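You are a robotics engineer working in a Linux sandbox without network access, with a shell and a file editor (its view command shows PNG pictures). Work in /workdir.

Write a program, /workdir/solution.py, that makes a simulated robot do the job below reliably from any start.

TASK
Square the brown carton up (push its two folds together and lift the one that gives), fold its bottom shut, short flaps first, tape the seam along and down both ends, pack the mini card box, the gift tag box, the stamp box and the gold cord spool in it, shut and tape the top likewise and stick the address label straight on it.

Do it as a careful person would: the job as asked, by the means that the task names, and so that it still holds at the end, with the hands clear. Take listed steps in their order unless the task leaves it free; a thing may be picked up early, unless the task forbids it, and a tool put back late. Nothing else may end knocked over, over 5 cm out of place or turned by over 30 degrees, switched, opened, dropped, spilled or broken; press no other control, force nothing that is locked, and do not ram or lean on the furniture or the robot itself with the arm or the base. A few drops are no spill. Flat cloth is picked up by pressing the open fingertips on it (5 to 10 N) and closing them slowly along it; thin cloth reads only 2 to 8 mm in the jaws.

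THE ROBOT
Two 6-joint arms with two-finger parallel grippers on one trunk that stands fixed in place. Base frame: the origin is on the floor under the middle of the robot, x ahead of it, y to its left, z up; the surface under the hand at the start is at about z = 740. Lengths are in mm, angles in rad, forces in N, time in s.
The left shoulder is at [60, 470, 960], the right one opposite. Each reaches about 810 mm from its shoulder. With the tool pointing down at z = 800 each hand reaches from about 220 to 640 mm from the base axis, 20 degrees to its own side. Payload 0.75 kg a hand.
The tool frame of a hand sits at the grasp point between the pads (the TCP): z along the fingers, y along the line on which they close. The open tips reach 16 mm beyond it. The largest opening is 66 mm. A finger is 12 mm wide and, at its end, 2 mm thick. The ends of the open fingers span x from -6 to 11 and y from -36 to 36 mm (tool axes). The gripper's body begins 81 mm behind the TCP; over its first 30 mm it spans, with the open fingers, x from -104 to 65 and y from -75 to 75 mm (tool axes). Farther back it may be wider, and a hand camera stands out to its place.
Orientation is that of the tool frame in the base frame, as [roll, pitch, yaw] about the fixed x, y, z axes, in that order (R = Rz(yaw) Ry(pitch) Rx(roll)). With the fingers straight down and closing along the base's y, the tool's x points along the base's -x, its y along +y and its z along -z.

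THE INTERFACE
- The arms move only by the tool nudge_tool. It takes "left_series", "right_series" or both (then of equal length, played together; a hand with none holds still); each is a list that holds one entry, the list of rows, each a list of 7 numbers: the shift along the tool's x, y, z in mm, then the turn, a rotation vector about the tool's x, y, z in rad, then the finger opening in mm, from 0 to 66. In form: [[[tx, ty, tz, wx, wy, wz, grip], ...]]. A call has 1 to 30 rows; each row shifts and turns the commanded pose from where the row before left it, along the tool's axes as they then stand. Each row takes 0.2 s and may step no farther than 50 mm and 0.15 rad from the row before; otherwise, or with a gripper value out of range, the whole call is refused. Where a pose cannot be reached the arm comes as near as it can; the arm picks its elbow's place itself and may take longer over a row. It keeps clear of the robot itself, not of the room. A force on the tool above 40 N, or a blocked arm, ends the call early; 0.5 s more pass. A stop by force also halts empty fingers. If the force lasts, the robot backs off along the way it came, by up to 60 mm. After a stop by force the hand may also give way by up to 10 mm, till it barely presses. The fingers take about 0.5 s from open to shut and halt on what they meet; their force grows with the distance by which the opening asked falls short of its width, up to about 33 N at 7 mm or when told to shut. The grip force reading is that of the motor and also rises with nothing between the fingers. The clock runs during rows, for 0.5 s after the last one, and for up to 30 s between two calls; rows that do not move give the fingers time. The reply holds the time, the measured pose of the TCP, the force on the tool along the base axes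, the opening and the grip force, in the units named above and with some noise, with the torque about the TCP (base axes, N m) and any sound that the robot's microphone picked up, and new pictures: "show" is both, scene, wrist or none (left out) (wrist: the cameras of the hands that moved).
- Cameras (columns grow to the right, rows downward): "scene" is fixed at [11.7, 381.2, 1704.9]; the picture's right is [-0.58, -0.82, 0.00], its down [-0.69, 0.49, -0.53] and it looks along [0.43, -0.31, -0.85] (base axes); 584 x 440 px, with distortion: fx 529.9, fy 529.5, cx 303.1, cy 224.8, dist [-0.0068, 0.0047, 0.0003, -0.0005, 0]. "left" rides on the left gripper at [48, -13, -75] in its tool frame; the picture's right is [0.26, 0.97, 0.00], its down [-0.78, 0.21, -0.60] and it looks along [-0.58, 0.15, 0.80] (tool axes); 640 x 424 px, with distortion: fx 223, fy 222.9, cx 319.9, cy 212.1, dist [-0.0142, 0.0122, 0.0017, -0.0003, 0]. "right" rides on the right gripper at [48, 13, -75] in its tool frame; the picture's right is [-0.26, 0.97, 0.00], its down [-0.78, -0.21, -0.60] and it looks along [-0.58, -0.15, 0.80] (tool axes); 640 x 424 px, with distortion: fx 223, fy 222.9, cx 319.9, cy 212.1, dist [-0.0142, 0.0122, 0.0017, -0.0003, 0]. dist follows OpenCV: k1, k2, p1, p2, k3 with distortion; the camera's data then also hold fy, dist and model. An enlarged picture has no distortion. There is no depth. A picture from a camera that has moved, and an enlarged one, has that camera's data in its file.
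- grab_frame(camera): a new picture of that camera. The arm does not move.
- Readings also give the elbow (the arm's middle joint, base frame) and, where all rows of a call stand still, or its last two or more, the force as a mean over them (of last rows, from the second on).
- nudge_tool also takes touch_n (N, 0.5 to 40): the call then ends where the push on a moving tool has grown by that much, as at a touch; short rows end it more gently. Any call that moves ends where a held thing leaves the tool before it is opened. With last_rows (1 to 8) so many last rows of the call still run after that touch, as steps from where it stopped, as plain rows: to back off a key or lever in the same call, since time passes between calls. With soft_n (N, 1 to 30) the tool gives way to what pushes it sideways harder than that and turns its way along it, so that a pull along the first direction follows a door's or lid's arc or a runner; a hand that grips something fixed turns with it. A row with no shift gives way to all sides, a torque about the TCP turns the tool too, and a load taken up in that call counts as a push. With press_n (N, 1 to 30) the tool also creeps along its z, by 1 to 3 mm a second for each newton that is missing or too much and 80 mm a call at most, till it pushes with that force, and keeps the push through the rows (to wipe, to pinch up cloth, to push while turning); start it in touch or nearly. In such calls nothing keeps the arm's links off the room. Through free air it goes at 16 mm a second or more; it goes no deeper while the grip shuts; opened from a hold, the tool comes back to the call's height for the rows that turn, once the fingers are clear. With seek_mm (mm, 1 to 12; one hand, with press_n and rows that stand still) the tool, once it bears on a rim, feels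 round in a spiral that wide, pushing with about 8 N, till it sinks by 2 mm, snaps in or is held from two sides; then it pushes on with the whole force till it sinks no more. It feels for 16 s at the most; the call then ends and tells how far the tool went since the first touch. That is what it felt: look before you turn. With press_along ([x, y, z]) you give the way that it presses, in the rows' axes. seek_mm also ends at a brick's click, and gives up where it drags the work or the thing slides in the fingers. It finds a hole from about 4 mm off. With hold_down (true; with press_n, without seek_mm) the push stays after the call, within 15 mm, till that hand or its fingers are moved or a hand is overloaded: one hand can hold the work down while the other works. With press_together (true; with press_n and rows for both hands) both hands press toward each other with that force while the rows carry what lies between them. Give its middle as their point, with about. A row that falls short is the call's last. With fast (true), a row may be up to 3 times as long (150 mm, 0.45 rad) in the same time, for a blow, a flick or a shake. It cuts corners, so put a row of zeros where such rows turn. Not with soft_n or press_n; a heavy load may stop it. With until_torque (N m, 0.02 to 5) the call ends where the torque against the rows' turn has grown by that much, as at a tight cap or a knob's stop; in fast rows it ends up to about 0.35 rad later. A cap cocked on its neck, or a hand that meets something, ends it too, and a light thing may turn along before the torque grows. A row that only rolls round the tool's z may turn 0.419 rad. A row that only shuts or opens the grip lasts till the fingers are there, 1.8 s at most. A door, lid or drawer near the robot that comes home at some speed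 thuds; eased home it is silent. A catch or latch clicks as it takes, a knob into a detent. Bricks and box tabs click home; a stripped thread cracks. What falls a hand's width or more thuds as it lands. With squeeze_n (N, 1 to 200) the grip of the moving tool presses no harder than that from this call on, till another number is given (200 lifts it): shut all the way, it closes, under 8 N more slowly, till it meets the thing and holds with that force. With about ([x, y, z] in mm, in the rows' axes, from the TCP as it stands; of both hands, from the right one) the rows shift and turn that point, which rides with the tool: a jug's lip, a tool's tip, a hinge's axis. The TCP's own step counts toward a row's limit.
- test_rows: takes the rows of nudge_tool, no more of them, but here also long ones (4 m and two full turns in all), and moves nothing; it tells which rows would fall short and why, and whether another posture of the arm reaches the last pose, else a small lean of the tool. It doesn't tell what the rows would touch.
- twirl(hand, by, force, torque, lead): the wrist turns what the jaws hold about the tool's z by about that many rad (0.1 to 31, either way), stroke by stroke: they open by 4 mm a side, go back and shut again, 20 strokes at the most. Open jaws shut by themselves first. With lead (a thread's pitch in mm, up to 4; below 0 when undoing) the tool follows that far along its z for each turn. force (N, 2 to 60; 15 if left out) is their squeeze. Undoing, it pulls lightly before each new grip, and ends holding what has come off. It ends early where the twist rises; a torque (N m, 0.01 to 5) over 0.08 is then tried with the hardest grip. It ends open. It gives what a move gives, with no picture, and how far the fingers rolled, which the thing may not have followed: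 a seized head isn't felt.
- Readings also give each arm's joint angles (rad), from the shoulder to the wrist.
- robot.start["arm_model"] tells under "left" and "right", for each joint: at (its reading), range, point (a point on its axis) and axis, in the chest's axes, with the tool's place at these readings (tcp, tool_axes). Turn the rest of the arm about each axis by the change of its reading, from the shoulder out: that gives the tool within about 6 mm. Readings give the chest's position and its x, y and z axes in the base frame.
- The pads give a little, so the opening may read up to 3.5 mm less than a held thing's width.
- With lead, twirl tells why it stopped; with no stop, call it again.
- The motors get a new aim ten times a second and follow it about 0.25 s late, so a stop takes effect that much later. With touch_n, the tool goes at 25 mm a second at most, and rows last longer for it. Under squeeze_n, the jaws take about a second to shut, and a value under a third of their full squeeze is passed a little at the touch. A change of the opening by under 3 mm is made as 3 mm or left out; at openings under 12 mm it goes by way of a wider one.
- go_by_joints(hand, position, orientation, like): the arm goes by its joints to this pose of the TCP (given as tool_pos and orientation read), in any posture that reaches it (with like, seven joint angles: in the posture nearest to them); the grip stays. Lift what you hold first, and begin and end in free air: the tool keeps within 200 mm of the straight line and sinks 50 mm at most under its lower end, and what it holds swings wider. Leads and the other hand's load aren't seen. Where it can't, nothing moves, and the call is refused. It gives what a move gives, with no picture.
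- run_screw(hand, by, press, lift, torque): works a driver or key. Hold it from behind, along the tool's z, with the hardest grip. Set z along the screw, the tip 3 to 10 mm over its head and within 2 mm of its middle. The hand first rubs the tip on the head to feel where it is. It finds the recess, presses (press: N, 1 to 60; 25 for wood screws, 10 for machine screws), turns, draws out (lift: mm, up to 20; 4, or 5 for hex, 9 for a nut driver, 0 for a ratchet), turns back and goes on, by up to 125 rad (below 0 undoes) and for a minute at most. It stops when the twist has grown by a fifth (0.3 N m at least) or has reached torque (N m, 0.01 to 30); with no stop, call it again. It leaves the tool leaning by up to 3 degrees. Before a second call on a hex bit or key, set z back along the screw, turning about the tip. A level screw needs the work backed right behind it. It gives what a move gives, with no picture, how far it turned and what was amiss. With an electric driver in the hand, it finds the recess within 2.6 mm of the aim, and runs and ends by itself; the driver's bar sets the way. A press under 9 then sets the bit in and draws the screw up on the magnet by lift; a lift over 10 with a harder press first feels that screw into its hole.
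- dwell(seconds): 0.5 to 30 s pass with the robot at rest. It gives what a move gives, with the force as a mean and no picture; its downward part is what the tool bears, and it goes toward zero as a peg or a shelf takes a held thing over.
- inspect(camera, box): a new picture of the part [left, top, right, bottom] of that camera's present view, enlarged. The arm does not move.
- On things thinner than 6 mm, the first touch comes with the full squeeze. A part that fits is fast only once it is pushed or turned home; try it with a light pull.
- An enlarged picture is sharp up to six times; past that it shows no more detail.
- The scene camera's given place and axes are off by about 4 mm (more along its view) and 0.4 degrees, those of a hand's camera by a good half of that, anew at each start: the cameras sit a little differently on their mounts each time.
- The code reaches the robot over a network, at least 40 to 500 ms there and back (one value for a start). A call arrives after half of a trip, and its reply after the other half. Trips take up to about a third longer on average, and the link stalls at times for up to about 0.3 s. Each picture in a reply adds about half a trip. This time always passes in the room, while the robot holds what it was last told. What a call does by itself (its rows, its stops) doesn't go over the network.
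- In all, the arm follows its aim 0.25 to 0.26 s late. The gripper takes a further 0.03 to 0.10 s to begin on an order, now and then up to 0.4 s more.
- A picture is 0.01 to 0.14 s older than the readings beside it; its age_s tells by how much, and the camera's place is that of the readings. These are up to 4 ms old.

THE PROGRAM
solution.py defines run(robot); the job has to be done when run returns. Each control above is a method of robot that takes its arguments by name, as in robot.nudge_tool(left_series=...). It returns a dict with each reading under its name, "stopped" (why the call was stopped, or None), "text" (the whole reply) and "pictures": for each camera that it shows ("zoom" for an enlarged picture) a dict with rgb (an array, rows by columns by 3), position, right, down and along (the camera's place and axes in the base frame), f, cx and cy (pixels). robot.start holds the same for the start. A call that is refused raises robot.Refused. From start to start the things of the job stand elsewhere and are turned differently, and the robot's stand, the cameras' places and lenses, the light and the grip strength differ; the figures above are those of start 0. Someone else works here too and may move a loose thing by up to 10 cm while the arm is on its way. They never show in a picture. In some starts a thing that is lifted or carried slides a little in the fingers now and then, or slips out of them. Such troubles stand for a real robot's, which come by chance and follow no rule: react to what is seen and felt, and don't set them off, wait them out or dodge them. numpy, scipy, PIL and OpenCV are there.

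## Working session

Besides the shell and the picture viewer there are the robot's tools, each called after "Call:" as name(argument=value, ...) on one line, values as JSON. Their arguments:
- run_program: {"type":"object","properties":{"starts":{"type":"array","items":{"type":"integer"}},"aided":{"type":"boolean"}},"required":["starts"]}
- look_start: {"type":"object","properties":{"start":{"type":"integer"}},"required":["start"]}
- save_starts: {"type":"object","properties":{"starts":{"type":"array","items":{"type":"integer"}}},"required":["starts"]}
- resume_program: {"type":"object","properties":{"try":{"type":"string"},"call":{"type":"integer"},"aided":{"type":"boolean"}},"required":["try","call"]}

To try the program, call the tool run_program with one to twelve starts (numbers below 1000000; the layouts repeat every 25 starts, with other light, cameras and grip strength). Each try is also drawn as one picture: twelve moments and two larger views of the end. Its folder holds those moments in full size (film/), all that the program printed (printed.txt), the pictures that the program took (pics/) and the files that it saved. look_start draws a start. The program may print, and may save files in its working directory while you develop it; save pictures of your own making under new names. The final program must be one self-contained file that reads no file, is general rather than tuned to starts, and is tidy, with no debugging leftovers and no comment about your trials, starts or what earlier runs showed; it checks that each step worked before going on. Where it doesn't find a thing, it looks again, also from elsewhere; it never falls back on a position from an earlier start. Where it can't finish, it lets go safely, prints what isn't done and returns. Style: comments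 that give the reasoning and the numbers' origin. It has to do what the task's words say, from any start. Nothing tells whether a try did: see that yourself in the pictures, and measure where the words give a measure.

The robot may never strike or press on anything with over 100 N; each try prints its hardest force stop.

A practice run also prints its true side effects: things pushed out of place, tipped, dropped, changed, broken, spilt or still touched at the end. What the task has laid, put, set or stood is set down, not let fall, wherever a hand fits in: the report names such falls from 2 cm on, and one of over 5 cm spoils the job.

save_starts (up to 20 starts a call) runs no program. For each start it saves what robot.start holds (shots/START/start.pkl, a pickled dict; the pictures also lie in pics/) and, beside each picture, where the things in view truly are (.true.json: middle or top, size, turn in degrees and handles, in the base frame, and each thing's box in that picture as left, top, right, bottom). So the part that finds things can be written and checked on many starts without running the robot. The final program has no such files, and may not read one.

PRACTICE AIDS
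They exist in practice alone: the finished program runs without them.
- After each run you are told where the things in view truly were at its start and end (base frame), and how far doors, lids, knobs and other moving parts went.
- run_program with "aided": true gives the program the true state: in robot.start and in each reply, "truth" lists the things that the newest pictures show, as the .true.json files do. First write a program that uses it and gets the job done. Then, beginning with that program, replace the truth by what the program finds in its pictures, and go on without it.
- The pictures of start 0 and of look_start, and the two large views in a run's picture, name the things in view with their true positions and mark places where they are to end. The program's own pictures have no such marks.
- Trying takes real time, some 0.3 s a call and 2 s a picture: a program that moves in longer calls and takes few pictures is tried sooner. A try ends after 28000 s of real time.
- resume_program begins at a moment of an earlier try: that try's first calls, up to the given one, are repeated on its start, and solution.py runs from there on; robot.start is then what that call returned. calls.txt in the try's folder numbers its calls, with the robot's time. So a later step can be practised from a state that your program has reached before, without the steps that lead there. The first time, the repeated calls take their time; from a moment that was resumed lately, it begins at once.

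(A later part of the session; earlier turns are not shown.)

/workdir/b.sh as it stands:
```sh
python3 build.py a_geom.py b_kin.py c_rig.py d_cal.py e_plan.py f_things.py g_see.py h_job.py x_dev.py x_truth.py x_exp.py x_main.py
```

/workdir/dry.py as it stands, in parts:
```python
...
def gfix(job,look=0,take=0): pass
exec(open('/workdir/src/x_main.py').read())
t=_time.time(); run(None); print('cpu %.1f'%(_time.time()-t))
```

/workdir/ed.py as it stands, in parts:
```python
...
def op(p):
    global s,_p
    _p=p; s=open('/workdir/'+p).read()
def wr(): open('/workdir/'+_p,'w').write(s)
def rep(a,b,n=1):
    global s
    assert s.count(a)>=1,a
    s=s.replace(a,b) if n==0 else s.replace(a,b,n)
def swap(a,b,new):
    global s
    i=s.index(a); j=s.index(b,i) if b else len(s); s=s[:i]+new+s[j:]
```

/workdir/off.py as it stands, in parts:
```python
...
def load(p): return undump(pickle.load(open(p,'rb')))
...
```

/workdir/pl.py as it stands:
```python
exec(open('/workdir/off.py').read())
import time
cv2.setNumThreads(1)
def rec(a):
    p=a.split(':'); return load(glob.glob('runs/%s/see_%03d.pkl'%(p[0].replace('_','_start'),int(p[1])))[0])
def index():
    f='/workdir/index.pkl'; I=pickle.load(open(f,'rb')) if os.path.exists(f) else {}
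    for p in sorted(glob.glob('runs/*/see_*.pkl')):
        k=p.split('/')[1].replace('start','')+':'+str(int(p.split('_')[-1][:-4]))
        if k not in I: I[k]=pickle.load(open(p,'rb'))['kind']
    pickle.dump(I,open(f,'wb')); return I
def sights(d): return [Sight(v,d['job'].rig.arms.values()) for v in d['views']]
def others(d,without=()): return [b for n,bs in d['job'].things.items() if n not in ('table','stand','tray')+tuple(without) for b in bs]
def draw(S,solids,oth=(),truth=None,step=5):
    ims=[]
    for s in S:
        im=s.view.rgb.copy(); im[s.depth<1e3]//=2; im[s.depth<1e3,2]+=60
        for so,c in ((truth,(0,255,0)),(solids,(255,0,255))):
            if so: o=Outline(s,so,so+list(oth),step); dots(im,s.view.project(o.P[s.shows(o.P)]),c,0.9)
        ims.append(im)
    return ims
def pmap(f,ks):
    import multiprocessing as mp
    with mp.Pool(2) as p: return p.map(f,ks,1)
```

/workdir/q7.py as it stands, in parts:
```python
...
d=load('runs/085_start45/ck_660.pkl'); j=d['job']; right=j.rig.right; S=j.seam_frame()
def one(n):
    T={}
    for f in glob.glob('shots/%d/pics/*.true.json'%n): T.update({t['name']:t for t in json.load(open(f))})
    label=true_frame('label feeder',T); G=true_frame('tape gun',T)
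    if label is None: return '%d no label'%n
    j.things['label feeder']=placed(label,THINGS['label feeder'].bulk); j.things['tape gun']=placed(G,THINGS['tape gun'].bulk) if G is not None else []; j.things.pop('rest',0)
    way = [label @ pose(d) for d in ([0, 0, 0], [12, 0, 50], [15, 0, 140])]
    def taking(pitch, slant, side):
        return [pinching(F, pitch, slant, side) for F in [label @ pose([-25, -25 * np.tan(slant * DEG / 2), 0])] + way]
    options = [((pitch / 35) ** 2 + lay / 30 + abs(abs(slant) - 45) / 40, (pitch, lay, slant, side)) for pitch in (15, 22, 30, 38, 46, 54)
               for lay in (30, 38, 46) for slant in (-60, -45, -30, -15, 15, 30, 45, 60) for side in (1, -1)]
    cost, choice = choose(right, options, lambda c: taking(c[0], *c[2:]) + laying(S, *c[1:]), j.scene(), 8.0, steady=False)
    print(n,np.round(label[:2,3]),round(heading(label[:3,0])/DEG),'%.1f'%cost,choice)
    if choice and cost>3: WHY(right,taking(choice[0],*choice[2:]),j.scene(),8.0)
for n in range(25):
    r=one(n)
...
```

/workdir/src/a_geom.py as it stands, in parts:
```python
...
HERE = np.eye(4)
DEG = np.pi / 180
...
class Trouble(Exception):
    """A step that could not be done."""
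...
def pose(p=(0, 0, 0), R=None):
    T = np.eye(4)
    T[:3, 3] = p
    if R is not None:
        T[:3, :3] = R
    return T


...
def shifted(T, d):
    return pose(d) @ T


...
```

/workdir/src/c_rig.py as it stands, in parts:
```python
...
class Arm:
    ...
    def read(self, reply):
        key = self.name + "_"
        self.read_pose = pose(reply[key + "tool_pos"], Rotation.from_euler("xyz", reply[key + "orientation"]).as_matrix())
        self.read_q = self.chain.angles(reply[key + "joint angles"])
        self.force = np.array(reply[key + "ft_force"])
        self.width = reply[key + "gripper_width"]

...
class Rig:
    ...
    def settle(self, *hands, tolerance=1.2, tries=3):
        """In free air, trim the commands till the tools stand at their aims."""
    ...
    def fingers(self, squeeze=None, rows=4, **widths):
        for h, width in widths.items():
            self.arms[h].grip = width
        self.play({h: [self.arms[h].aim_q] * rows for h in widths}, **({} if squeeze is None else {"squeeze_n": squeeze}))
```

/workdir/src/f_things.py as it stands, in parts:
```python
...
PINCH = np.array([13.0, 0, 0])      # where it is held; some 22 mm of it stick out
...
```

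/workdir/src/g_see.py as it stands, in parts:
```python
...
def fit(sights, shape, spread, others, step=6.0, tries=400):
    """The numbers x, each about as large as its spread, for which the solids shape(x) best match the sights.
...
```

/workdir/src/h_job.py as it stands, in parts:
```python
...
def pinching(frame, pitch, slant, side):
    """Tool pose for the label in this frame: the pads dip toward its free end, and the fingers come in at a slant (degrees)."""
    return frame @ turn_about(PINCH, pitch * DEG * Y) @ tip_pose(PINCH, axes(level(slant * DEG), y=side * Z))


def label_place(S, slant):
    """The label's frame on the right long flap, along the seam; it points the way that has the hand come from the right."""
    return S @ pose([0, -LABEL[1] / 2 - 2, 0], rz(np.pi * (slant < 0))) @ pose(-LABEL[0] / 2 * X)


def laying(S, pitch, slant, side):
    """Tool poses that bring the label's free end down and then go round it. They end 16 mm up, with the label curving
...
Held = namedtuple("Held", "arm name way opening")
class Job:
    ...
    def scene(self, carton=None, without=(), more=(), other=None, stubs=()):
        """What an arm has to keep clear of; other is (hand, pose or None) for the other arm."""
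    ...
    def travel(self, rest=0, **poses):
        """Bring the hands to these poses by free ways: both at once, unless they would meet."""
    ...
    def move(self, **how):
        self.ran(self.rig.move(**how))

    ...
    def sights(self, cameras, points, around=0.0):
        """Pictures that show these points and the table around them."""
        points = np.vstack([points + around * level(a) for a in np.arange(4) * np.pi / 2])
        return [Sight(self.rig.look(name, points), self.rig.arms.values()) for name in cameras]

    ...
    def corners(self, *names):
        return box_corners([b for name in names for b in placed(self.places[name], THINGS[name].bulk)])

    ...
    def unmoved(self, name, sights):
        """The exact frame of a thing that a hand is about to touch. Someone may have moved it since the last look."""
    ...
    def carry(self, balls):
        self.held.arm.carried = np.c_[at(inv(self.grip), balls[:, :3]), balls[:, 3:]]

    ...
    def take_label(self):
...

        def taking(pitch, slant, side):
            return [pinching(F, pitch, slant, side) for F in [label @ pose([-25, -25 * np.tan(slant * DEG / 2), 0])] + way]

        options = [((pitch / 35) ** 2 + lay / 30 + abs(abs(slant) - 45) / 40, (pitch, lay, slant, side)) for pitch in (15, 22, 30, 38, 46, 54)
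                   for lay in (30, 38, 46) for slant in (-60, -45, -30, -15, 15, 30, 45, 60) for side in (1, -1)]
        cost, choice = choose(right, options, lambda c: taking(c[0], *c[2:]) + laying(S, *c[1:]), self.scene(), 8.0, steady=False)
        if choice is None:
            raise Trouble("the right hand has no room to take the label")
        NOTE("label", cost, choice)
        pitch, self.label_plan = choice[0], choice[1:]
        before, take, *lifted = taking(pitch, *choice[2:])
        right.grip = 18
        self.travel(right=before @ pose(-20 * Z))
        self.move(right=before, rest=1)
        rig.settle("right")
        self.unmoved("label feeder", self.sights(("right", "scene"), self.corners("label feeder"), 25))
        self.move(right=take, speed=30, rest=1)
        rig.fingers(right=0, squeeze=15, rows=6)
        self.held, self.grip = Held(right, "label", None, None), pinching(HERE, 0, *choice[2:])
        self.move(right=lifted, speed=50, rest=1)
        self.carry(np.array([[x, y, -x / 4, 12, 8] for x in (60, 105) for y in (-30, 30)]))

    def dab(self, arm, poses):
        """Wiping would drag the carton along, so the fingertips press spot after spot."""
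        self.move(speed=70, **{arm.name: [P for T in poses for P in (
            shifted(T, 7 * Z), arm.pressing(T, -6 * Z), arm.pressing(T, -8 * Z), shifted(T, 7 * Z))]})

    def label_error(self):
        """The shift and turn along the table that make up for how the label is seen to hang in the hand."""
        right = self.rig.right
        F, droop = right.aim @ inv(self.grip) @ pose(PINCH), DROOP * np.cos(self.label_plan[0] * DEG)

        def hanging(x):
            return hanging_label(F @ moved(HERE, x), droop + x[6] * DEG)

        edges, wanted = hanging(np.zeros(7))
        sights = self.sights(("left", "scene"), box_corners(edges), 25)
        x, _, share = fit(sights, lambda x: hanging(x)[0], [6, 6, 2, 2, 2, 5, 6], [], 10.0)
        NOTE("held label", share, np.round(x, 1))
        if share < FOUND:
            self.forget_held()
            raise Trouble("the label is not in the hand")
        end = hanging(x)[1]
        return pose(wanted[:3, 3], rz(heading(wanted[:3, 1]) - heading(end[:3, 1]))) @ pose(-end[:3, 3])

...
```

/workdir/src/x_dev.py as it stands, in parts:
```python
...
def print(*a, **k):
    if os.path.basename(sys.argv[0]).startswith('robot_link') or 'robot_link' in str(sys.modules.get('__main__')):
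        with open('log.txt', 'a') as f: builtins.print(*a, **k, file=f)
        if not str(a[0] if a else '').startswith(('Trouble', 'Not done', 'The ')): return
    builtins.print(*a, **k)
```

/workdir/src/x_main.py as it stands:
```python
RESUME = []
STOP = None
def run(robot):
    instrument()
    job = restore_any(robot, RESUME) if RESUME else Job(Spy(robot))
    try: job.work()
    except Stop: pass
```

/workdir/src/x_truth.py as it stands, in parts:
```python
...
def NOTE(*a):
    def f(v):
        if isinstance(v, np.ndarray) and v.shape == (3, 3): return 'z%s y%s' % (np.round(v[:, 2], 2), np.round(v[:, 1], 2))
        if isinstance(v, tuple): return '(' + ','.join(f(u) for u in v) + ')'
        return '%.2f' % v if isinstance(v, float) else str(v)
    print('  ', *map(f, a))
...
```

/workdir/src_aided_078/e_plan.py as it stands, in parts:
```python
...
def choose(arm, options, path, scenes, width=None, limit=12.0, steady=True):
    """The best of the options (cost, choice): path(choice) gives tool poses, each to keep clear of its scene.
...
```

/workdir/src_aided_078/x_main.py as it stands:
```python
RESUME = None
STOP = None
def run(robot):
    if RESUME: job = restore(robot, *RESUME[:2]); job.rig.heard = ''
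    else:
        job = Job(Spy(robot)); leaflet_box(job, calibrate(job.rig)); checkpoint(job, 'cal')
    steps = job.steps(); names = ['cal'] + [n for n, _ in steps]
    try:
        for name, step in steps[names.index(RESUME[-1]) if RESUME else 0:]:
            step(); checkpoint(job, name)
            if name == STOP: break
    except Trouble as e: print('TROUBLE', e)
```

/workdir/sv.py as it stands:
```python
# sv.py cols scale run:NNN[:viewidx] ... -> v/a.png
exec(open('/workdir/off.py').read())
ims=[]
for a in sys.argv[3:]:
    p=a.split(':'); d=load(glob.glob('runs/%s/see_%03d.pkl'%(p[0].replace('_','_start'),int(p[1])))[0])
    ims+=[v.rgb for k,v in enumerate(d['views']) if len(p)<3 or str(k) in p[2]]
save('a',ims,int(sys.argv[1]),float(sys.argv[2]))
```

```bash
cd /workdir && head -c 300 shots/4/pics/000_scene.true.json; sed -i "s/for t in json.load(open(f))})/for t in json.load(open(f))['things']})/; s/^def one(n):/j.things['stand']=[box(HERE, [-300, -640, 0], [186, 640, 844])] + [box(pose(y * Y), [0, -98, 0], [158, 98, 945]) for y in (-470, 470)]\ndef one(n):/" q7.py; python3 q7.py
```

```text
{"time_s": 0.0, "things": [{"name": "brown carton", "centre": [364.0, 157.0, 742.0], "size": [220.0, 101.0, 4.0], "yaw": -82.0, "tilt": 0, "foot_top_z": [740.0, 743.0]}, {"name": "mini card box", "centre": [487.0, 445.0, 761.0], "size": [120.0, 56.0, 34.0], "yaw": -79.0, "tilt": 0, "foot_top_z": [740 [ 339. -429.] 5 3.0 (15, 30, 60, 1)
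       #0 short 1 ball[ 0 0 -200] at[ 241 -640 843] strain 0.0[-43 42 137 71 83 -76]
1 [ 277. -448.] 20 3.1 (22, 38, 60, 1)
2 [ 325. -554.] 9 2.3 (15, 30, 45, 1)
3 [ 399. -456.] -5 2.1 (15, 30, -45, 1)
4 [ 300. -382.] 0 6.3 (46, 30, -60, 1)
       #0 short 7 ball[ -8 -62 -86] at[ 203 -283 814] strain 0.0[ 62 35 124 -46 83 -148]
       #3 short -85 ball[-16 -71 -78] at[ 235 -309 949] strain 1.2[ 55 12 122 -52 97 -170]
5 [ 334. -489.] -15 2.8 (30, 30, -45, -1)
6 [ 402. -349.] 2 2.3 (22, 30, -45, 1)
7 [ 386. -404.] -11 2.1 (15, 30, -45, 1)
8 [ 278. -393.] -2 11.6 (38, 30, -60, 1)
       #0 short 24 ball[ -8 -62 -86] at[ 186 -291 802] strain 0.0[ 65 35 128 -45 84 -137]
       #1 short 10 ball[ 0 0 -200] at[ 213 -204 881] strain 0.0[ 60 35 128 -50 83 -137]
9 [ 345. -435.] -8 2.7 (30, 30, -45, -1)
10 [ 390. -495.] 0 2.4 (22, 30, -45, 1)
11 [ 368. -554.] 18 2.2 (15, 30, 45, 1)
12 [ 321. -485.] -8 3.3 (38, 30, -45, -1)
13 [ 346. -335.] -1 3.1 (30, 30, -30, 1)
14 [ 314. -534.] -1 2.9 (15, 38, 60, 1)
15 [ 312. -342.] -20 3.1 (30, 30, -30, 1)
16 [ 375. -551.] 13 2.2 (15, 30, 45, 1)
17 [ 380. -414.] 33 2.2 (15, 30, 45, 1)
18 [ 326. -390.] -28 2.1 (15, 30, -45, -1)
19 [ 378. -398.] 1 2.7 (30, 30, -45, 1)
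20 [ 290. -509.] -8 5.1 (38, 30, -60, -1)
       #0 short 4 ball[ 0 0 -200] at[ 221 -296 881] strain 0.0[ 47 32 142 -58 75 51]
21 [ 290. -479.] -3 8.0 (46, 30, -60, -1)
       #0 short 12 ball[ 16 71 -78] at[ 189 -386 809] strain 0.0[ 52 30 141 -55 74 40]
22 [ 397. -412.] -14 2.1 (15, 30, -45, 1)
23 [ 367. -449.] 19 2.3 (15, 30, 45, 1)
24 [ 370. -392.] 11 2.3 (15, 30, 45, 1)
```

```bash
cd /workdir && python3 - <<'EOF'
s=open('q7.py').read()
s=s.replace("label @ pose([-25, -25 * np.tan(slant * DEG / 2), 0])","label @ pose([-25, -slant / 4, 0] if abs(slant) < 50 else [-2, -52 * np.sign(slant), 0])")
s=s.replace("for slant in (-60, -45, -30, -15, 15, 30, 45, 60)","for slant in (-72,-66,-60,-52, -45, -30, -15, 15, 30, 45, 52,60,66,72)")
s=s.replace("for n in range(25)","for n in (0,1,4,8,12,13,14,20,21)")
open('q7.py','w').write(s)
EOF
python3 q7.py
```

```text
0 [ 339. -429.] 5 2.7 (22, 30, 52, 1)
1 [ 277. -448.] 20 2.9 (15, 38, 60, 1)
4 [ 300. -382.] 0 3.4 (38, 30, -52, -1)
8 [ 278. -393.] -2 4.5 (30, 46, -72, -1)
       #0 short 2 ball[ 0 0 -200] at[ 240 -134 848] strain 0.0[ 62 47 109 -42 99 45]
       #1 short 1 ball[ 0 0 -200] at[ 240 -186 848] strain 0.0[ 57 43 119 -46 93 49]
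12 [ 321. -485.] -8 2.8 (15, 38, -60, -1)
13 [ 346. -335.] -1 3.0 (15, 38, 60, 1)
14 [ 314. -534.] -1 2.7 (22, 30, 52, 1)
20 [ 290. -509.] -8 3.5 (38, 30, -52, -1)
21 [ 290. -479.] -3 3.5 (38, 30, -52, -1)
```

```bash
cd /workdir && cat > e1.py <<'EOF'
exec(open('/workdir/ed.py').read())
op('src/h_job.py')
swap('''        def taking(pitch, slant, side):''','''    def dab(self''','''        def taking(pitch, slant, side):
            # Where the feeder stands close to the robot, the fingers come at a wide slant and slip over the label's side edge.
            before = [-25, -slant / 4, 0] if abs(slant) < 50 else [-2, -54 * np.sign(slant), 0]
            return [pinching(F, pitch, slant, side) for F in [label @ pose(before)] + way]

        options = [((pitch / 35) ** 2 + lay / 30 + abs(slant - 45) / 40, (pitch, lay, sense * slant, side)) for pitch in (15, 22, 30, 38, 46)
                   for lay in (30, 38, 46) for slant in (15, 30, 45, 52, 60, 66, 72) for sense in (1, -1) for side in (1, -1)]
        cost, choice = choose(right, options, lambda c: taking(c[0], *c[2:]) + laying(S, *c[1:]), self.scene(), 12.0, steady=False)
        if choice is None:
            raise Trouble("the right hand has no room to take the label")
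        NOTE("label", cost, choice)
        pitch, self.label_plan = choice[0], choice[1:]
        right.grip = 12 + 2 * PINCH[0] * np.sin(pitch * DEG)
        before, take, *lifted = taking(pitch, *choice[2:])
        self.travel(right=shifted(before, 45 * Z))
        self.move(right=before, speed=60, rest=1)
        rig.settle("right")
        seen = self.unmoved("label feeder", self.sights(("right", "scene"), self.corners("label feeder"), 25))
        self.move(right=shifted(take, seen[:3, 3] - label[:3, 3]), speed=30, rest=1)
        rig.fingers(right=0, squeeze=15, rows=6)
        self.held, self.grip = Held(right, "label", None, None), pinching(HERE, 0, *choice[2:])
        if not rig.move(right=lifted, speed=50, rest=1):    # the jerk of peeling may be taken for a slip; the next step looks
            self.move(right=lifted[-1], speed=50, rest=1)
        self.carry(np.array([[x, y, -x / 4, 12, 8] for x in (60, 105) for y in (-30, 30)]))

''')
rep('''        x, _, share = fit(sights, lambda x: hanging(x)[0], [6, 6, 2, 2, 2, 5, 6], [], 10.0)
''','''        x, _, share = max((fit(sights, lambda x: hanging(x)[0], wider * np.array([6, 6, 2, 2, 2, 5, 6]), [], 10.0) for wider in (1, 2, 3)), key=lambda found: found[1])
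''')
wr()
op('src/x_main.py'); rep('RESUME = []',"RESUME = [('085_start45', 660)]"); rep("    try:","    job.things['stand'] = Job(job.rig.robot).things['stand']\n    try:"); wr()
EOF
python3 e1.py; sed -i 's/Job(job.rig.robot).things\[.stand.\]/[box(HERE, [-300, -640, 0], [186, 640, 844])] + [box(pose(y * Y), [0, -98, 0], [158, 98, 945]) for y in (-470, 470)]/' src/x_main.py; sh b.sh
```

```text
(no output)
```

Call:
resume_program(try="085_start45", call=660, aided=true)

```text
start 45: the program ran to its end; ended at 1295 s after 47 calls; force stops 0; side effects: none; picture: runs/087_start45/film.png
truly, at the start (base frame, mm): brown carton middle [432.0, 30.0, 742.0], turned -90.0 degrees; mini card box middle [505.0, 285.0, 761.0], turned -86.0 degrees; brown carton inside top [387.0, 30.0, 823.0], turned -90.0 degrees; gift tag box middle [416.0, 277.0, 758.0], turned -91.0 degrees; stamp box middle [326.0, 322.0, 759.0], turned -84.0 degrees; gold cord spool middle [329.0, 227.0, 761.0], turned 92.0 degrees; address label middle [346.0, -517.0, 815.0], turned -98.0 degrees; brown carton back bottom flap middle [340.0, -129.0, 751.0], turned to 0.0 degrees (shut 90.0, open 0.0); brown carton front bottom flap middle [341.0, 30.0, 742.0], turned to 0.0 degrees (shut 90.0, open 0.0); brown carton left bottom flap middle [345.0, 60.0, 748.0], turned to 0.0 degrees (shut 90.0, open 0.0); brown carton back wall middle [431.0, -130.0, 751.0], turned to 178.0 degrees (shut 90.0, open 0.0); goods tray middle [415.0, 282.0, 745.0], turned -88.0 degrees; brown carton left wall middle [432.0, 60.0, 748.0], turned to 2.0 degrees (shut 90.0, open 0.0); brown carton back top flap middle [522.0, -131.0, 751.0], turned to 0.0 degrees (shut 90.0, open 0.0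); brown carton left top flap middle [520.0, 59.0, 748.0], turned to 0.0 degrees (shut 90.0, open 0.0); brown carton front top flap middle [523.0, 29.0, 742.0], turned to 0.0 degrees (shut 90.0, open 0.0)
truly, at the end (base frame, mm): brown carton middle [472.0, 60.0, 792.0], turned -36.0 degrees; mini card box middle [419.0, 46.0, 764.0], turned 144.0 degrees; stamp box middle [421.0, 41.0, 796.0], turned -36.0 degrees; address label middle [405.0, -41.0, 845.0], turned 54.0 degrees; brown carton left top flap middle [370.0, 35.0, 839.0], turned to 90.0 degrees (shut 90.0, open 0.0); brown carton back top flap middle [405.0, -43.0, 843.0], turned to 90.3 degrees (shut 90.0, open 0.0); brown carton front top flap middle [448.0, 27.0, 843.0], turned to 90.2 degrees (shut 90.0, open 0.0); brown carton back wall middle [381.0, -76.0, 792.0], turned to 92.4 degrees (shut 90.0, open 0.0); brown carton right top flap middle [483.0, -51.0, 837.0], turned to 93.7 degrees (shut 90.0, open 0.0); brown carton left wall middle [336.0, 58.0, 792.0], turned to 87.6 degrees (shut 90.0, open 0.0); red tape gun middle [423.0, -301.0, 769.0], turned -6.0 degrees; goods tray middle [415.0, 282.0, 745.0], turned -88.0 degrees; brown carton right wall middle [517.0, -74.0, 792.0], turned to 87.6 degrees (shut 90.0, open 0.0); brown carton left bottom flap middle [370.0, 35.0, 745.0], turned to 89.7 degrees (shut 90.0, open 0.0); brown carton right bottom flap middle [483.0, -51.0, 745.0], turned to 89.7 degrees (shut 90.0, open 0.0); label feeder middle [371.0, -521.0, 777.0], turned -98.0 degrees
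truly, parts that move: brown carton back bottom flap turns from 90 (shut) to 0 (open) degrees: 0 at the start, 0 to 0 on the way, 0 at the end; brown carton front bottom flap turns from 90 (shut) to 0 (open) degrees: 0 at the start, 0 to 0 on the way, 0 at the end; brown carton left bottom flap turns from 90 (shut) to 0 (open) degrees: 0 at the start, 0 to 89.7 on the way, 89.7 at the end; brown carton back wall turns from 90 (shut) to 0 (open) degrees: 178 at the start, 92.4 to 178 on the way, 92.4 at the end; brown carton left wall turns from 90 (shut) to 0 (open) degrees: 2 at the start, 2 to 87.6 on the way, 87.6 at the end; brown carton back top flap turns from 90 (shut) to 0 (open) degrees: 0 at the start, -24.3 to 90.4 on the way, 90.3 at the end; brown carton left top flap turns from 90 (shut) to 0 (open) degrees: 0 at the start, 0 to 109.6 on the way, 90 at the end; brown carton front top flap turns from 90 (shut) to 0 (open) degrees: 0 at the start, -21 to 90.3 on the way, 90.2 at the end
The carton is packed, taped and labelled; the label is 0 degrees off the seam.
```

```bash
cd /workdir; grep -v 'pick look' runs/087_start45/log.txt | sed 's/  */ /g; s/F1\[[^]]*\]//; s/up\[[^]]*\]//' | cut -c1-220
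```

```text
== 660 take_label 
located [664] label [286 -510] -8 e[-4 -1 0]
 label 4.38 (38,46,-66,1)
 unmoved label feeder 0.88 [ 5. -5. -0.] 0.28
== 674 lay_label 
 unmoved carton 0.76 [-0. 0. -0.] 0.16
 held label 0.96 [-4.2 3.9 2.2 -0.3 -2.1 0.4 -0.2]
 pick press the label left 0.29 z[-0.03 -0.17 -0.98] y[ 0.71 0.69 -0.14]
== 690 press_label 
 fit 354.96 0.80
carton [695] K[424 -11 791] hd -36  skew 92 F0[90,90,90,90] err 7
 label at [ 0.71 -38.61 0.47] 0.40
 fit 355.72 0.80
carton [707] K[424 -11 791] hd -36  skew 92 F0[90,90,90,90] err 7
 label at [ 0.97 -38.65 0.04] 0.47
The carton is packed, taped and labelled; the label is 0 degrees off the seam.
```

```bash
cd /workdir && python3 sv.py 3 0.7 087_45:707; grep -h '"brown carton.*"' -o /dev/null; python3 - <<'EOF'
import json
for f in ('scene','left','right'):
    for t in json.load(open('/workdir/shots/20/pics/000_%s.true.json'%f))['things']:
        if 'label' in t['name'] or 'inside' in t['name']: print(t)
EOF
```

```text
{'name': 'brown carton inside', 'top': [387.0, 30.0, 823.0], 'size': [208.0, 148.0], 'yaw': -90.0}
{'name': 'address label', 'centre': [346.0, -517.0, 815.0], 'size': [76.0, 114.0, 0.0], 'yaw': -98.0, 'tilt': 0, 'foot_top_z': [814.0, 816.0], 'box': [326, 359, 402, 415]}
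{'name': 'brown carton inside', 'top': [387.0, 30.0, 823.0], 'size': [208.0, 148.0], 'yaw': -90.0}
{'name': 'address label', 'centre': [346.0, -517.0, 815.0], 'size': [76.0, 114.0, 0.0], 'yaw': -98.0, 'tilt': 0, 'foot_top_z': [814.0, 816.0]}
{'name': 'brown carton inside', 'top': [387.0, 30.0, 823.0], 'size': [208.0, 148.0], 'yaw': -90.0}
{'name': 'address label', 'centre': [346.0, -517.0, 815.0], 'size': [76.0, 114.0, 0.0], 'yaw': -98.0, 'tilt': 0, 'foot_top_z': [814.0, 816.0], 'box': [-13, 142, 91, 215]}
```

View /workdir/runs/087_start45/film.png

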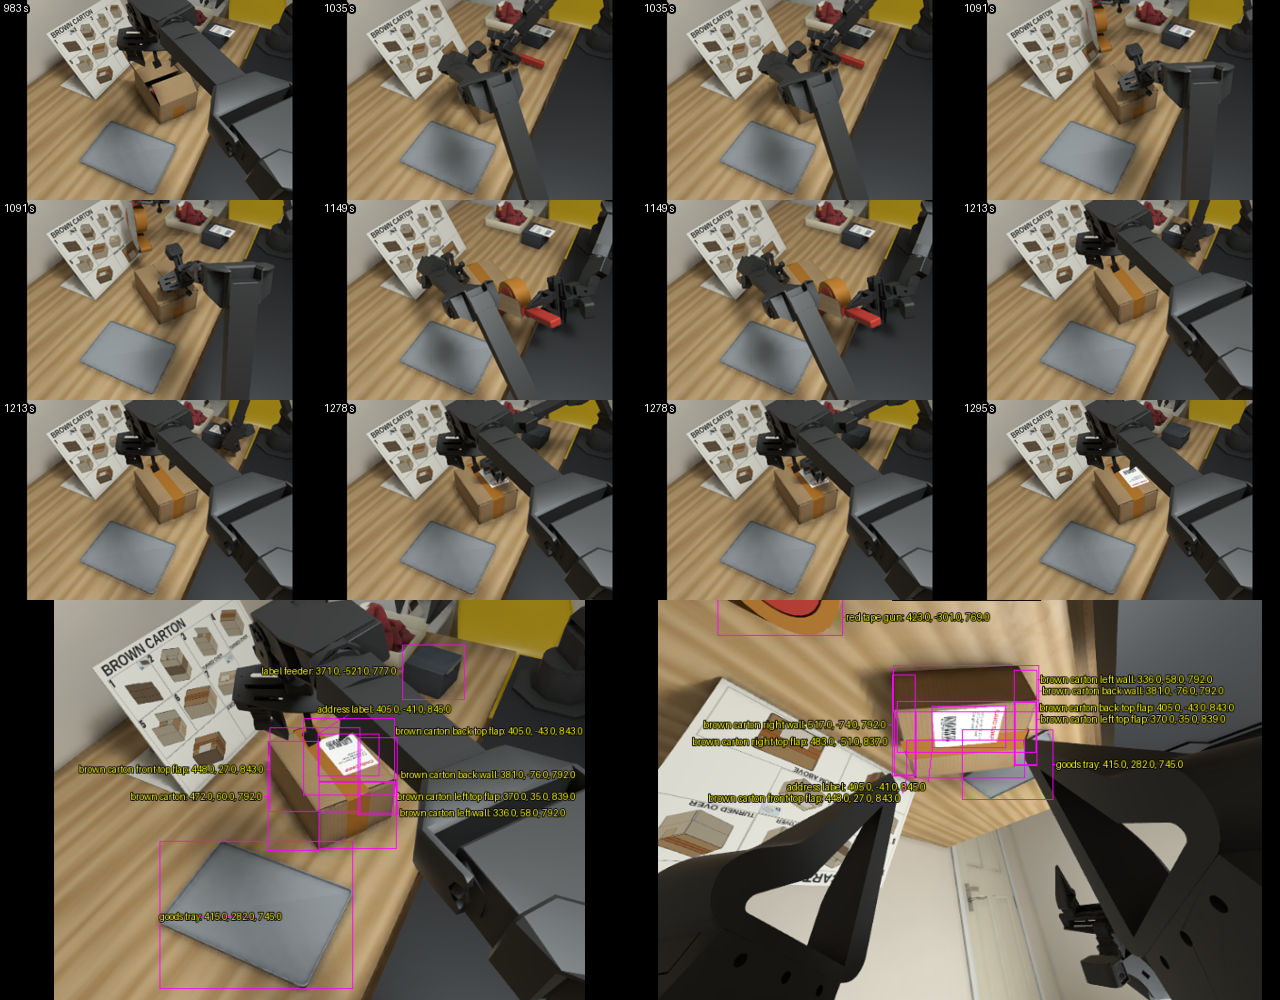

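```bash
cd /workdir && rm -rf src_087 && cp -r src src_087; ls runs/083_start45/pics | head -40 | tr '\n' ' '; ls v; cat src/d_cal.py
```

```text
000_left.json 000_left.png 000_right.json 000_right.png 000_scene.json 000_scene.png 001_scene.json 001_scene.png 007_zoom.json 007_zoom.png 008_zoom.json 008_zoom.png 009_zoom.json 009_zoom.png 012_zoom.json 012_zoom.png 013_zoom.json 013_zoom.png 017_zoom.json 017_zoom.png 018_zoom.json 018_zoom.png 019_zoom.json 019_zoom.png 023_zoom.json 023_zoom.png 024_zoom.json 024_zoom.png 027_zoom.json 027_zoom.png 028_zoom.json 028_zoom.png 032_zoom.json 032_zoom.png 033_zoom.json 033_zoom.png 037_zoom.json 037_zoom.png 038_zoom.json 038_zoom.png 005_start10.pkl
005_start4.pkl
a.png
c10.txt
c4.txt
m.png
m0.png
m18.png
m9.png
o.png
s0.png

# ---------------------------------------------------------------------------
# Calibration. The joint readings are off by constant angles, and the trunk and every camera sit a little off their
# stated places. The leaflet is rich in corners and stands still, so all cameras look at it, the hands from six
# postures each, and the errors are those that make all rays to the same corner meet. The flat carton serves as a
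# second target, which ties the arms to the table's height.
# ---------------------------------------------------------------------------
LEAFLET_MIDDLE_Z = TABLE + 130      # it leans back about 25 degrees behind the work place
LEAFLET_LEAN = 25 * DEG
# Camera place, row of the picture that sees the leaflet (degrees below its middle) and roll of the view,
# for the left hand; the right one mirrors them. They spread all six joint angles widely.
SURVEY = [((320, 450, 1150), -30, -80), ((250, 430, 1240), 10, -70), ((280, 130, 1070), -30, -10),
          ((420, 210, 1240), -30, 10), ((300, 260, 1190), -30, 70), ((410, 370, 1190), -30, 100)]


def gaze(arm, eye, target, row, roll):
    """Tool pose that puts its camera at `eye` and sees `target` at the given row angle, clear of the fingers."""
    seen = arm.camera[:3, :3] @ unit([-0.03 * arm.chain.side, np.tan(row), 1])
    R = axes(np.asarray(target, float) - eye, x=-Z) @ rz(roll) @ axes(seen, x=X).T
    return pose(eye - R @ arm.camera[:3, 3], R)


def find_leaflet(view):
    """Middle of the dark print on white that stands behind the work place."""
    rgb = view.rgb.astype(np.float32)
    grey = rgb.mean(-1)
    paper = cv2.morphologyEx(rgb, cv2.MORPH_CLOSE, np.ones((5, 5)))
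    white = (paper[..., 2] > 0.68 * paper[..., 0]) & (paper.mean(-1) > np.median(grey))
    rows, columns = np.nonzero(white & (grey < 0.85 * paper.mean(-1)))
    P = view.hit(np.c_[columns, rows], LEAFLET_MIDDLE_Z)
    P = P[(P[:, 0] > 600) & (P[:, 0] < 1050) & (np.abs(P[:, 1]) < 400)]
    if len(P) < 30:
        return np.array([800.0, 0.0, LEAFLET_MIDDLE_Z])
    return np.median(P, 0)


def leaflet_tracks(views, middle):
    """The same leaflet corners in many views: rows of corner number, view number and pixel."""
    u, v = np.meshgrid(np.arange(-330, 330, 0.8), np.arange(-260, 260, 0.8))
    plane = middle - u[..., None] * Y - v[..., None] * np.array([np.sin(LEAFLET_LEAN), 0, np.cos(LEAFLET_LEAN)])
    sift = cv2.SIFT_create(2500, contrastThreshold=0.02)
    maps, flats, keys = [], [], []
    for view in views:
        # Drawn onto the leaflet's rough plane, all views look alike whatever their slant.
        maps.append(view.project(plane).astype(np.float32))
        grey = sample(cv2.cvtColor(view.rgb, cv2.COLOR_RGB2GRAY), maps[-1]).astype(np.float32)
        flats.append(np.clip(grey * 220 / max(np.percentile(grey, 97), 20), 0, 255).astype(np.uint8))
        mask = cv2.erode(view.holds(maps[-1]).astype(np.uint8), np.ones((9, 9))) * (cv2.blur(flats[-1], (21, 21)) > 60)
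        points, codes = sift.detectAndCompute(flats[-1], mask.astype(np.uint8))
        keys.append((np.array([p.pt for p in points], np.float32), codes))

    def link(a, b):
        if min(len(keys[a][0]), len(keys[b][0])) < 20:
            return None, []
        pairs = cv2.BFMatcher().knnMatch(keys[a][1], keys[b][1], k=2)
        i, j = np.array([(m.queryIdx, m.trainIdx) for m, n in pairs if m.distance < 0.8 * n.distance], int).reshape(-1, 2).T
        H, good = cv2.findHomography(keys[a][0][i], keys[b][0][j], cv2.RANSAC, 2.5) if len(i) > 12 else (None, None)
        return (H, keys[a][0][i[good.ravel() > 0]]) if H is not None and good.sum() >= 15 else (None, [])

    def detail(image):
        image = image.astype(np.float32)
        wide = cv2.GaussianBlur(image, (0, 0), 7)
        return np.clip(128 + 200 * (cv2.GaussianBlur(image, (0, 0), 1.0) - wide) / (wide + 25), 0, 255).astype(np.uint8)

    richest = np.argsort([-len(k[0]) * (view.name != "scene") for k, view in zip(keys, views)])[:3]
    links = max(([link(a, b) for b in range(len(views))] for a in richest),
                key=lambda found: sum(np.sqrt(len(p)) for _, p in found) - np.sqrt(max(len(p) for _, p in found)))
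    first = int(np.argmax([len(p) for _, p in links]))
    shared = np.concatenate([p for k, (_, p) in enumerate(links) if k != first and len(p)] or [np.zeros((0, 2))])
    if len(shared) < 60:
        raise Trouble("the cameras found too little in common to calibrate the arms")
    mask = np.zeros(u.shape, np.uint8)
    mask[tuple(shared[:, ::-1].astype(int).T)] = 1
    base = detail(flats[first])
    corners = cv2.goodFeaturesToTrack(base, 160, 0.02, 14, mask=cv2.dilate(mask, np.ones((17, 17))), blockSize=9)
    tracks = []
    for k, (H, _) in enumerate(links):
        if H is None:
            continue
        over = detail(cv2.warpPerspective(flats[k], H, u.shape[::-1], flags=cv2.INTER_LINEAR | cv2.WARP_INVERSE_MAP))
        moved, found, _ = cv2.calcOpticalFlowPyrLK(base, over, corners, None, winSize=(25, 25), maxLevel=1)
        places = sample(maps[k], cv2.perspectiveTransform(moved, H)[:, 0])
        for n, (a, b) in enumerate(zip(corners[:, 0], moved[:, 0])):
            patches = [cv2.getRectSubPix(image, (25, 25), tuple(map(float, p))) for image, p in ((base, a), (over, b))]
            if found[n] and np.linalg.norm(a - b) < 8 and cv2.matchTemplate(*patches, cv2.TM_CCOEFF_NORMED)[0, 0] > 0.8:
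                tracks.append((n, k, *places[n]))
    tracks = np.array(tracks)
    counts = np.bincount(tracks[:, 1].astype(int))[tracks[:, 1].astype(int)]
    tracks = tracks[counts > 0.35 * np.median(counts)]      # the leaflet repeats its drawings, so a few corners may match wrongly
    return tracks[np.bincount(tracks[:, 0].astype(int))[tracks[:, 0].astype(int)] >= 4]


def adjust(rig, views, tracks):
    """Bundle adjustment: sets joint offsets and camera mounts, and returns the corners and the rays' miss (mm).

    tracks has rows of corner number, view number, pixel, the ray's accuracy (mm) and the corner's height, if it is known.
    """
    _, first, corner = np.unique(tracks[:, 0], return_index=True, return_inverse=True)
    seen_in, accuracy = tracks[:, 1].astype(int), tracks[:, 4]
    heights, known = np.nan_to_num(tracks[first, 5]), np.isfinite(tracks[first, 5])
    local = np.zeros((len(corner), 3))
    for k, view in enumerate(views):
        local[seen_in == k] = view.rays(tracks[seen_in == k, 2:4]) @ view.T[:3, :3]
    stated = camera_pose(rig.lenses["scene"])
    # Expected size of each error: arms, scene camera, the trunk's height and turn, and a little for each single view,
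    # for the arm's flex. A view counts as much as some 20 corners, since its corners err together.
    one_arm = np.r_[np.array([1.5, 1.2, 1.2, 4, 3, 4]) * DEG, [2.0] * 3, [0.25 * DEG] * 3]
    spread = np.r_[one_arm, one_arm, 3, 3, 5, [0.4 * DEG] * 3, 4, 1 * DEG, np.tile([0.06 * DEG] * 3, len(views))]
    weight = np.sqrt(20 / np.maximum(np.bincount(seen_in), 20))[seen_in] / accuracy

    def misses(x):
        x = x * spread
        cameras, trunk = [], pose(x[30] * Z, rz(x[31]))
        for view, wobble in zip(views, x[32:].reshape(-1, 3)):
            if view.name == "scene":
                T = stated @ pose(x[24:27], rot(x[27:30]))
            else:
                arm, e = rig.arms[view.name], x[12 * HANDS.index(view.name):]
                T = trunk @ arm.stated.forward(view.read_q + e[:6]) @ arm.camera @ pose(e[6:9], rot(e[9:12] + wobble))
            cameras.append(T)
        cameras = np.array(cameras)[seen_in]
        d, eye = np.einsum("nij,nj->ni", cameras[:, :3, :3], local), cameras[:, :3, 3]
        across = np.eye(3) - d[:, :, None] * d[:, None, :]
        A, b = known[:, None, None] * np.outer(Z, Z), heights[:, None] * Z
        np.add.at(A, corner, across * trust[:, None, None])
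        np.add.at(b, corner, np.einsum("nij,nj->ni", across, eye) * trust[:, None])
        points = np.linalg.solve(A + 1e-9 * np.eye(3), b[..., None])[..., 0]
        return np.einsum("nij,nj->ni", across, points[corner] - eye), points

    def errors(x):
        miss, points = misses(x)
        return np.r_[(miss * (weight * np.sqrt(trust))[:, None]).ravel(), known * (points[:, 2] - heights) / accuracy[first], x]

    x, trust = np.zeros(len(spread)), np.ones(len(corner))
    for _ in range(4):
        x = least_squares(errors, x, method="lm", max_nfev=5 * len(x)).x
        miss = np.linalg.norm(misses(x)[0], axis=1)
        trust = 1 / (1 + (miss / accuracy / (2.5 * np.median(miss / accuracy))) ** 4)
    points = misses(x)[1]
    NOTE("adjusted", x[:32] @ x[:32], x[32:] @ x[32:], np.round(x[30:32] * [4, 1], 1))
    x = x * spread
    for k, h in enumerate(HANDS):
        arm, e = rig.arms[h], x[12 * k:]
        offset = e[:6] + [x[31], 0, 0, 0, 0, 0]
        arm.aim_q, arm.offset, arm.mount = arm.aim_q + offset - arm.offset, offset, pose(e[6:9], rot(e[9:12]))
        arm.chain.shoulder = rz(x[31]) @ arm.stated.shoulder + x[30] * Z
    rig.scene_pose = stated @ pose(x[24:27], rot(x[27:30]))
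    return points, np.median(miss)


def calibrate(rig):
    """Calibrate on the leaflet. Returns a box that covers it, the views and the tracks."""
    middle = find_leaflet(rig.look("scene"))
    outline = middle + np.array([[s * 65, t * 220, s * 140] for s in (-1, 1) for t in (-1, 1)])
    views = []
    rig.anchor(rise=0.05)
    for number, (eye, row, roll) in enumerate(SURVEY):
        goals = {}
        for h, arm in rig.arms.items():
            side = arm.chain.side
            T = gaze(arm, np.array(eye) * [1, side, 1], middle, row * DEG, side * roll * DEG)
            goals[h] = [arm.chain.inverse(T, flip=False)]
        rig.play(rig.rows_of(**goals))
        rig.call("dwell", seconds=0.6)      # a picture is older than its readings, so the arms must be at rest
        views += [rig.look(name, outline, margin=1.0) for name in (CAMERAS if number in (0, 2) else HANDS)]
    tracks = leaflet_tracks(views, middle)
    tracks = np.c_[tracks, np.tile([0.15, np.nan], (len(tracks), 1))]
    counts = np.bincount(tracks[:, 1].astype(int), minlength=len(views))
    points, miss = adjust(rig, views, tracks)
    NOTE("cal", counts, miss)
    for h in HANDS:
        if sum(n >= 15 for n, view in zip(counts, views) if view.name == h) < 4 or miss > 1.0:
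            raise Trouble("the %s arm could not be calibrated" % h)
    middle = np.median(points, 0)
    facing = axes(np.linalg.svd(points - middle, full_matrices=False)[2][2], y=Z)
    return box(pose(middle, facing), [-230, -170, -5], [230, 170, 5]), views, tracks
```

```bash
cd /workdir && python3 - <<'EOF'
import cv2,numpy as np
ims=[cv2.imread('runs/083_start45/pics/%s_zoom.png'%n) for n in ('017','018')]
cv2.imwrite('v/a.png',cv2.resize(np.hstack(ims),None,fx=1.25,fy=1.25,interpolation=cv2.INTER_CUBIC))
EOF
```

```text
(no output)
```

View /workdir/v/a.png

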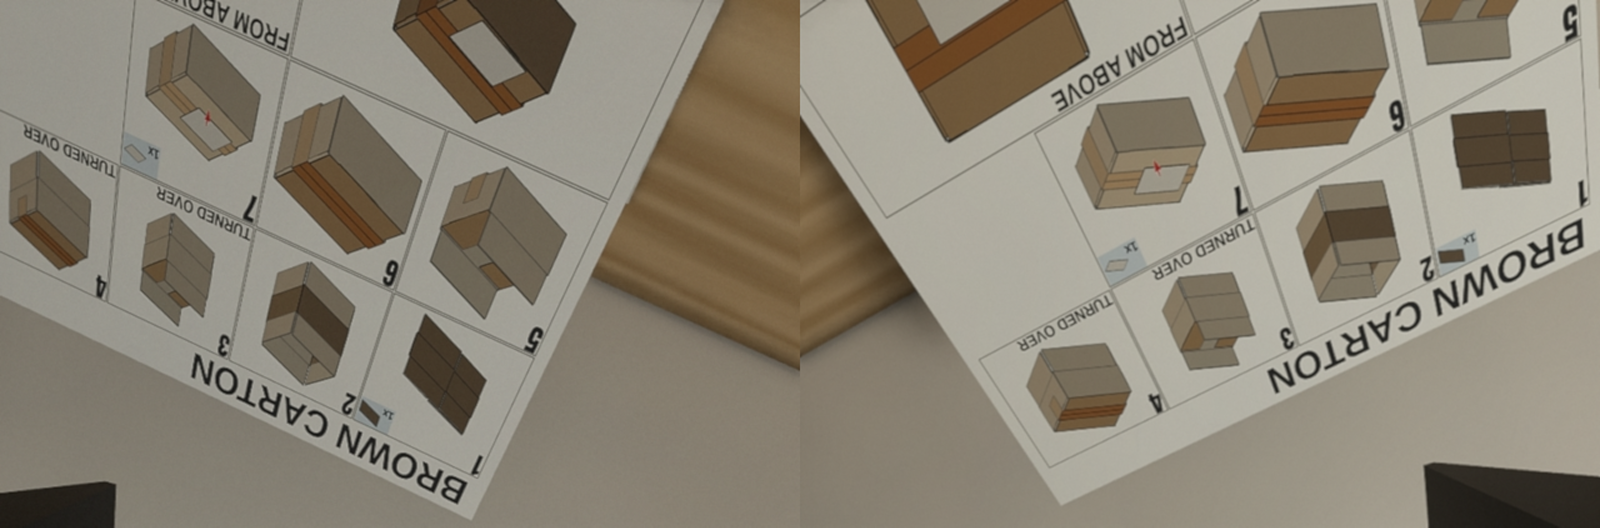

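```bash
cd /workdir && sed -i 's|pose(\[0, -LABEL\[1\] / 2 - 2, 0\]|pose([0, -LABEL[1] / 2, 0]|' src/h_job.py && cp src/main_std.txt src/x_main.py && sh b.sh && cat > lq.sh <<'EOF'
# lq.sh run_start [from call] [to call] [width]
d=$(ls -d runs/$(echo $1 | sed 's/_/_start/')); awk -v a=${2:-0} -v b=${3:-9999} '/^== /{n=$2} n>=a && n<=b' $d/log.txt | grep -v 'pick \|  plan \|^  *#\|slide\|swing\| short \|^ *fit \|held gun\|^stopped\|  lay (\|     tape ' | awk '/unmoved/ && $3+0>0.55 && /carton/ {next} {print}' | sed 's/  */ /g; s/F1\[[^]]*\]//; s/up\[[^]]*\]//; s/\[call \([0-9]*\)\] heard:/\1/; s/ axis \[[^]]*\]//; s/^carton //' | cut -c1-${4:-130} | awk '/^ [0-9]+ |^== /{printf "%s;", $0; next} {print}'
EOF
```

```text
(no output)
```

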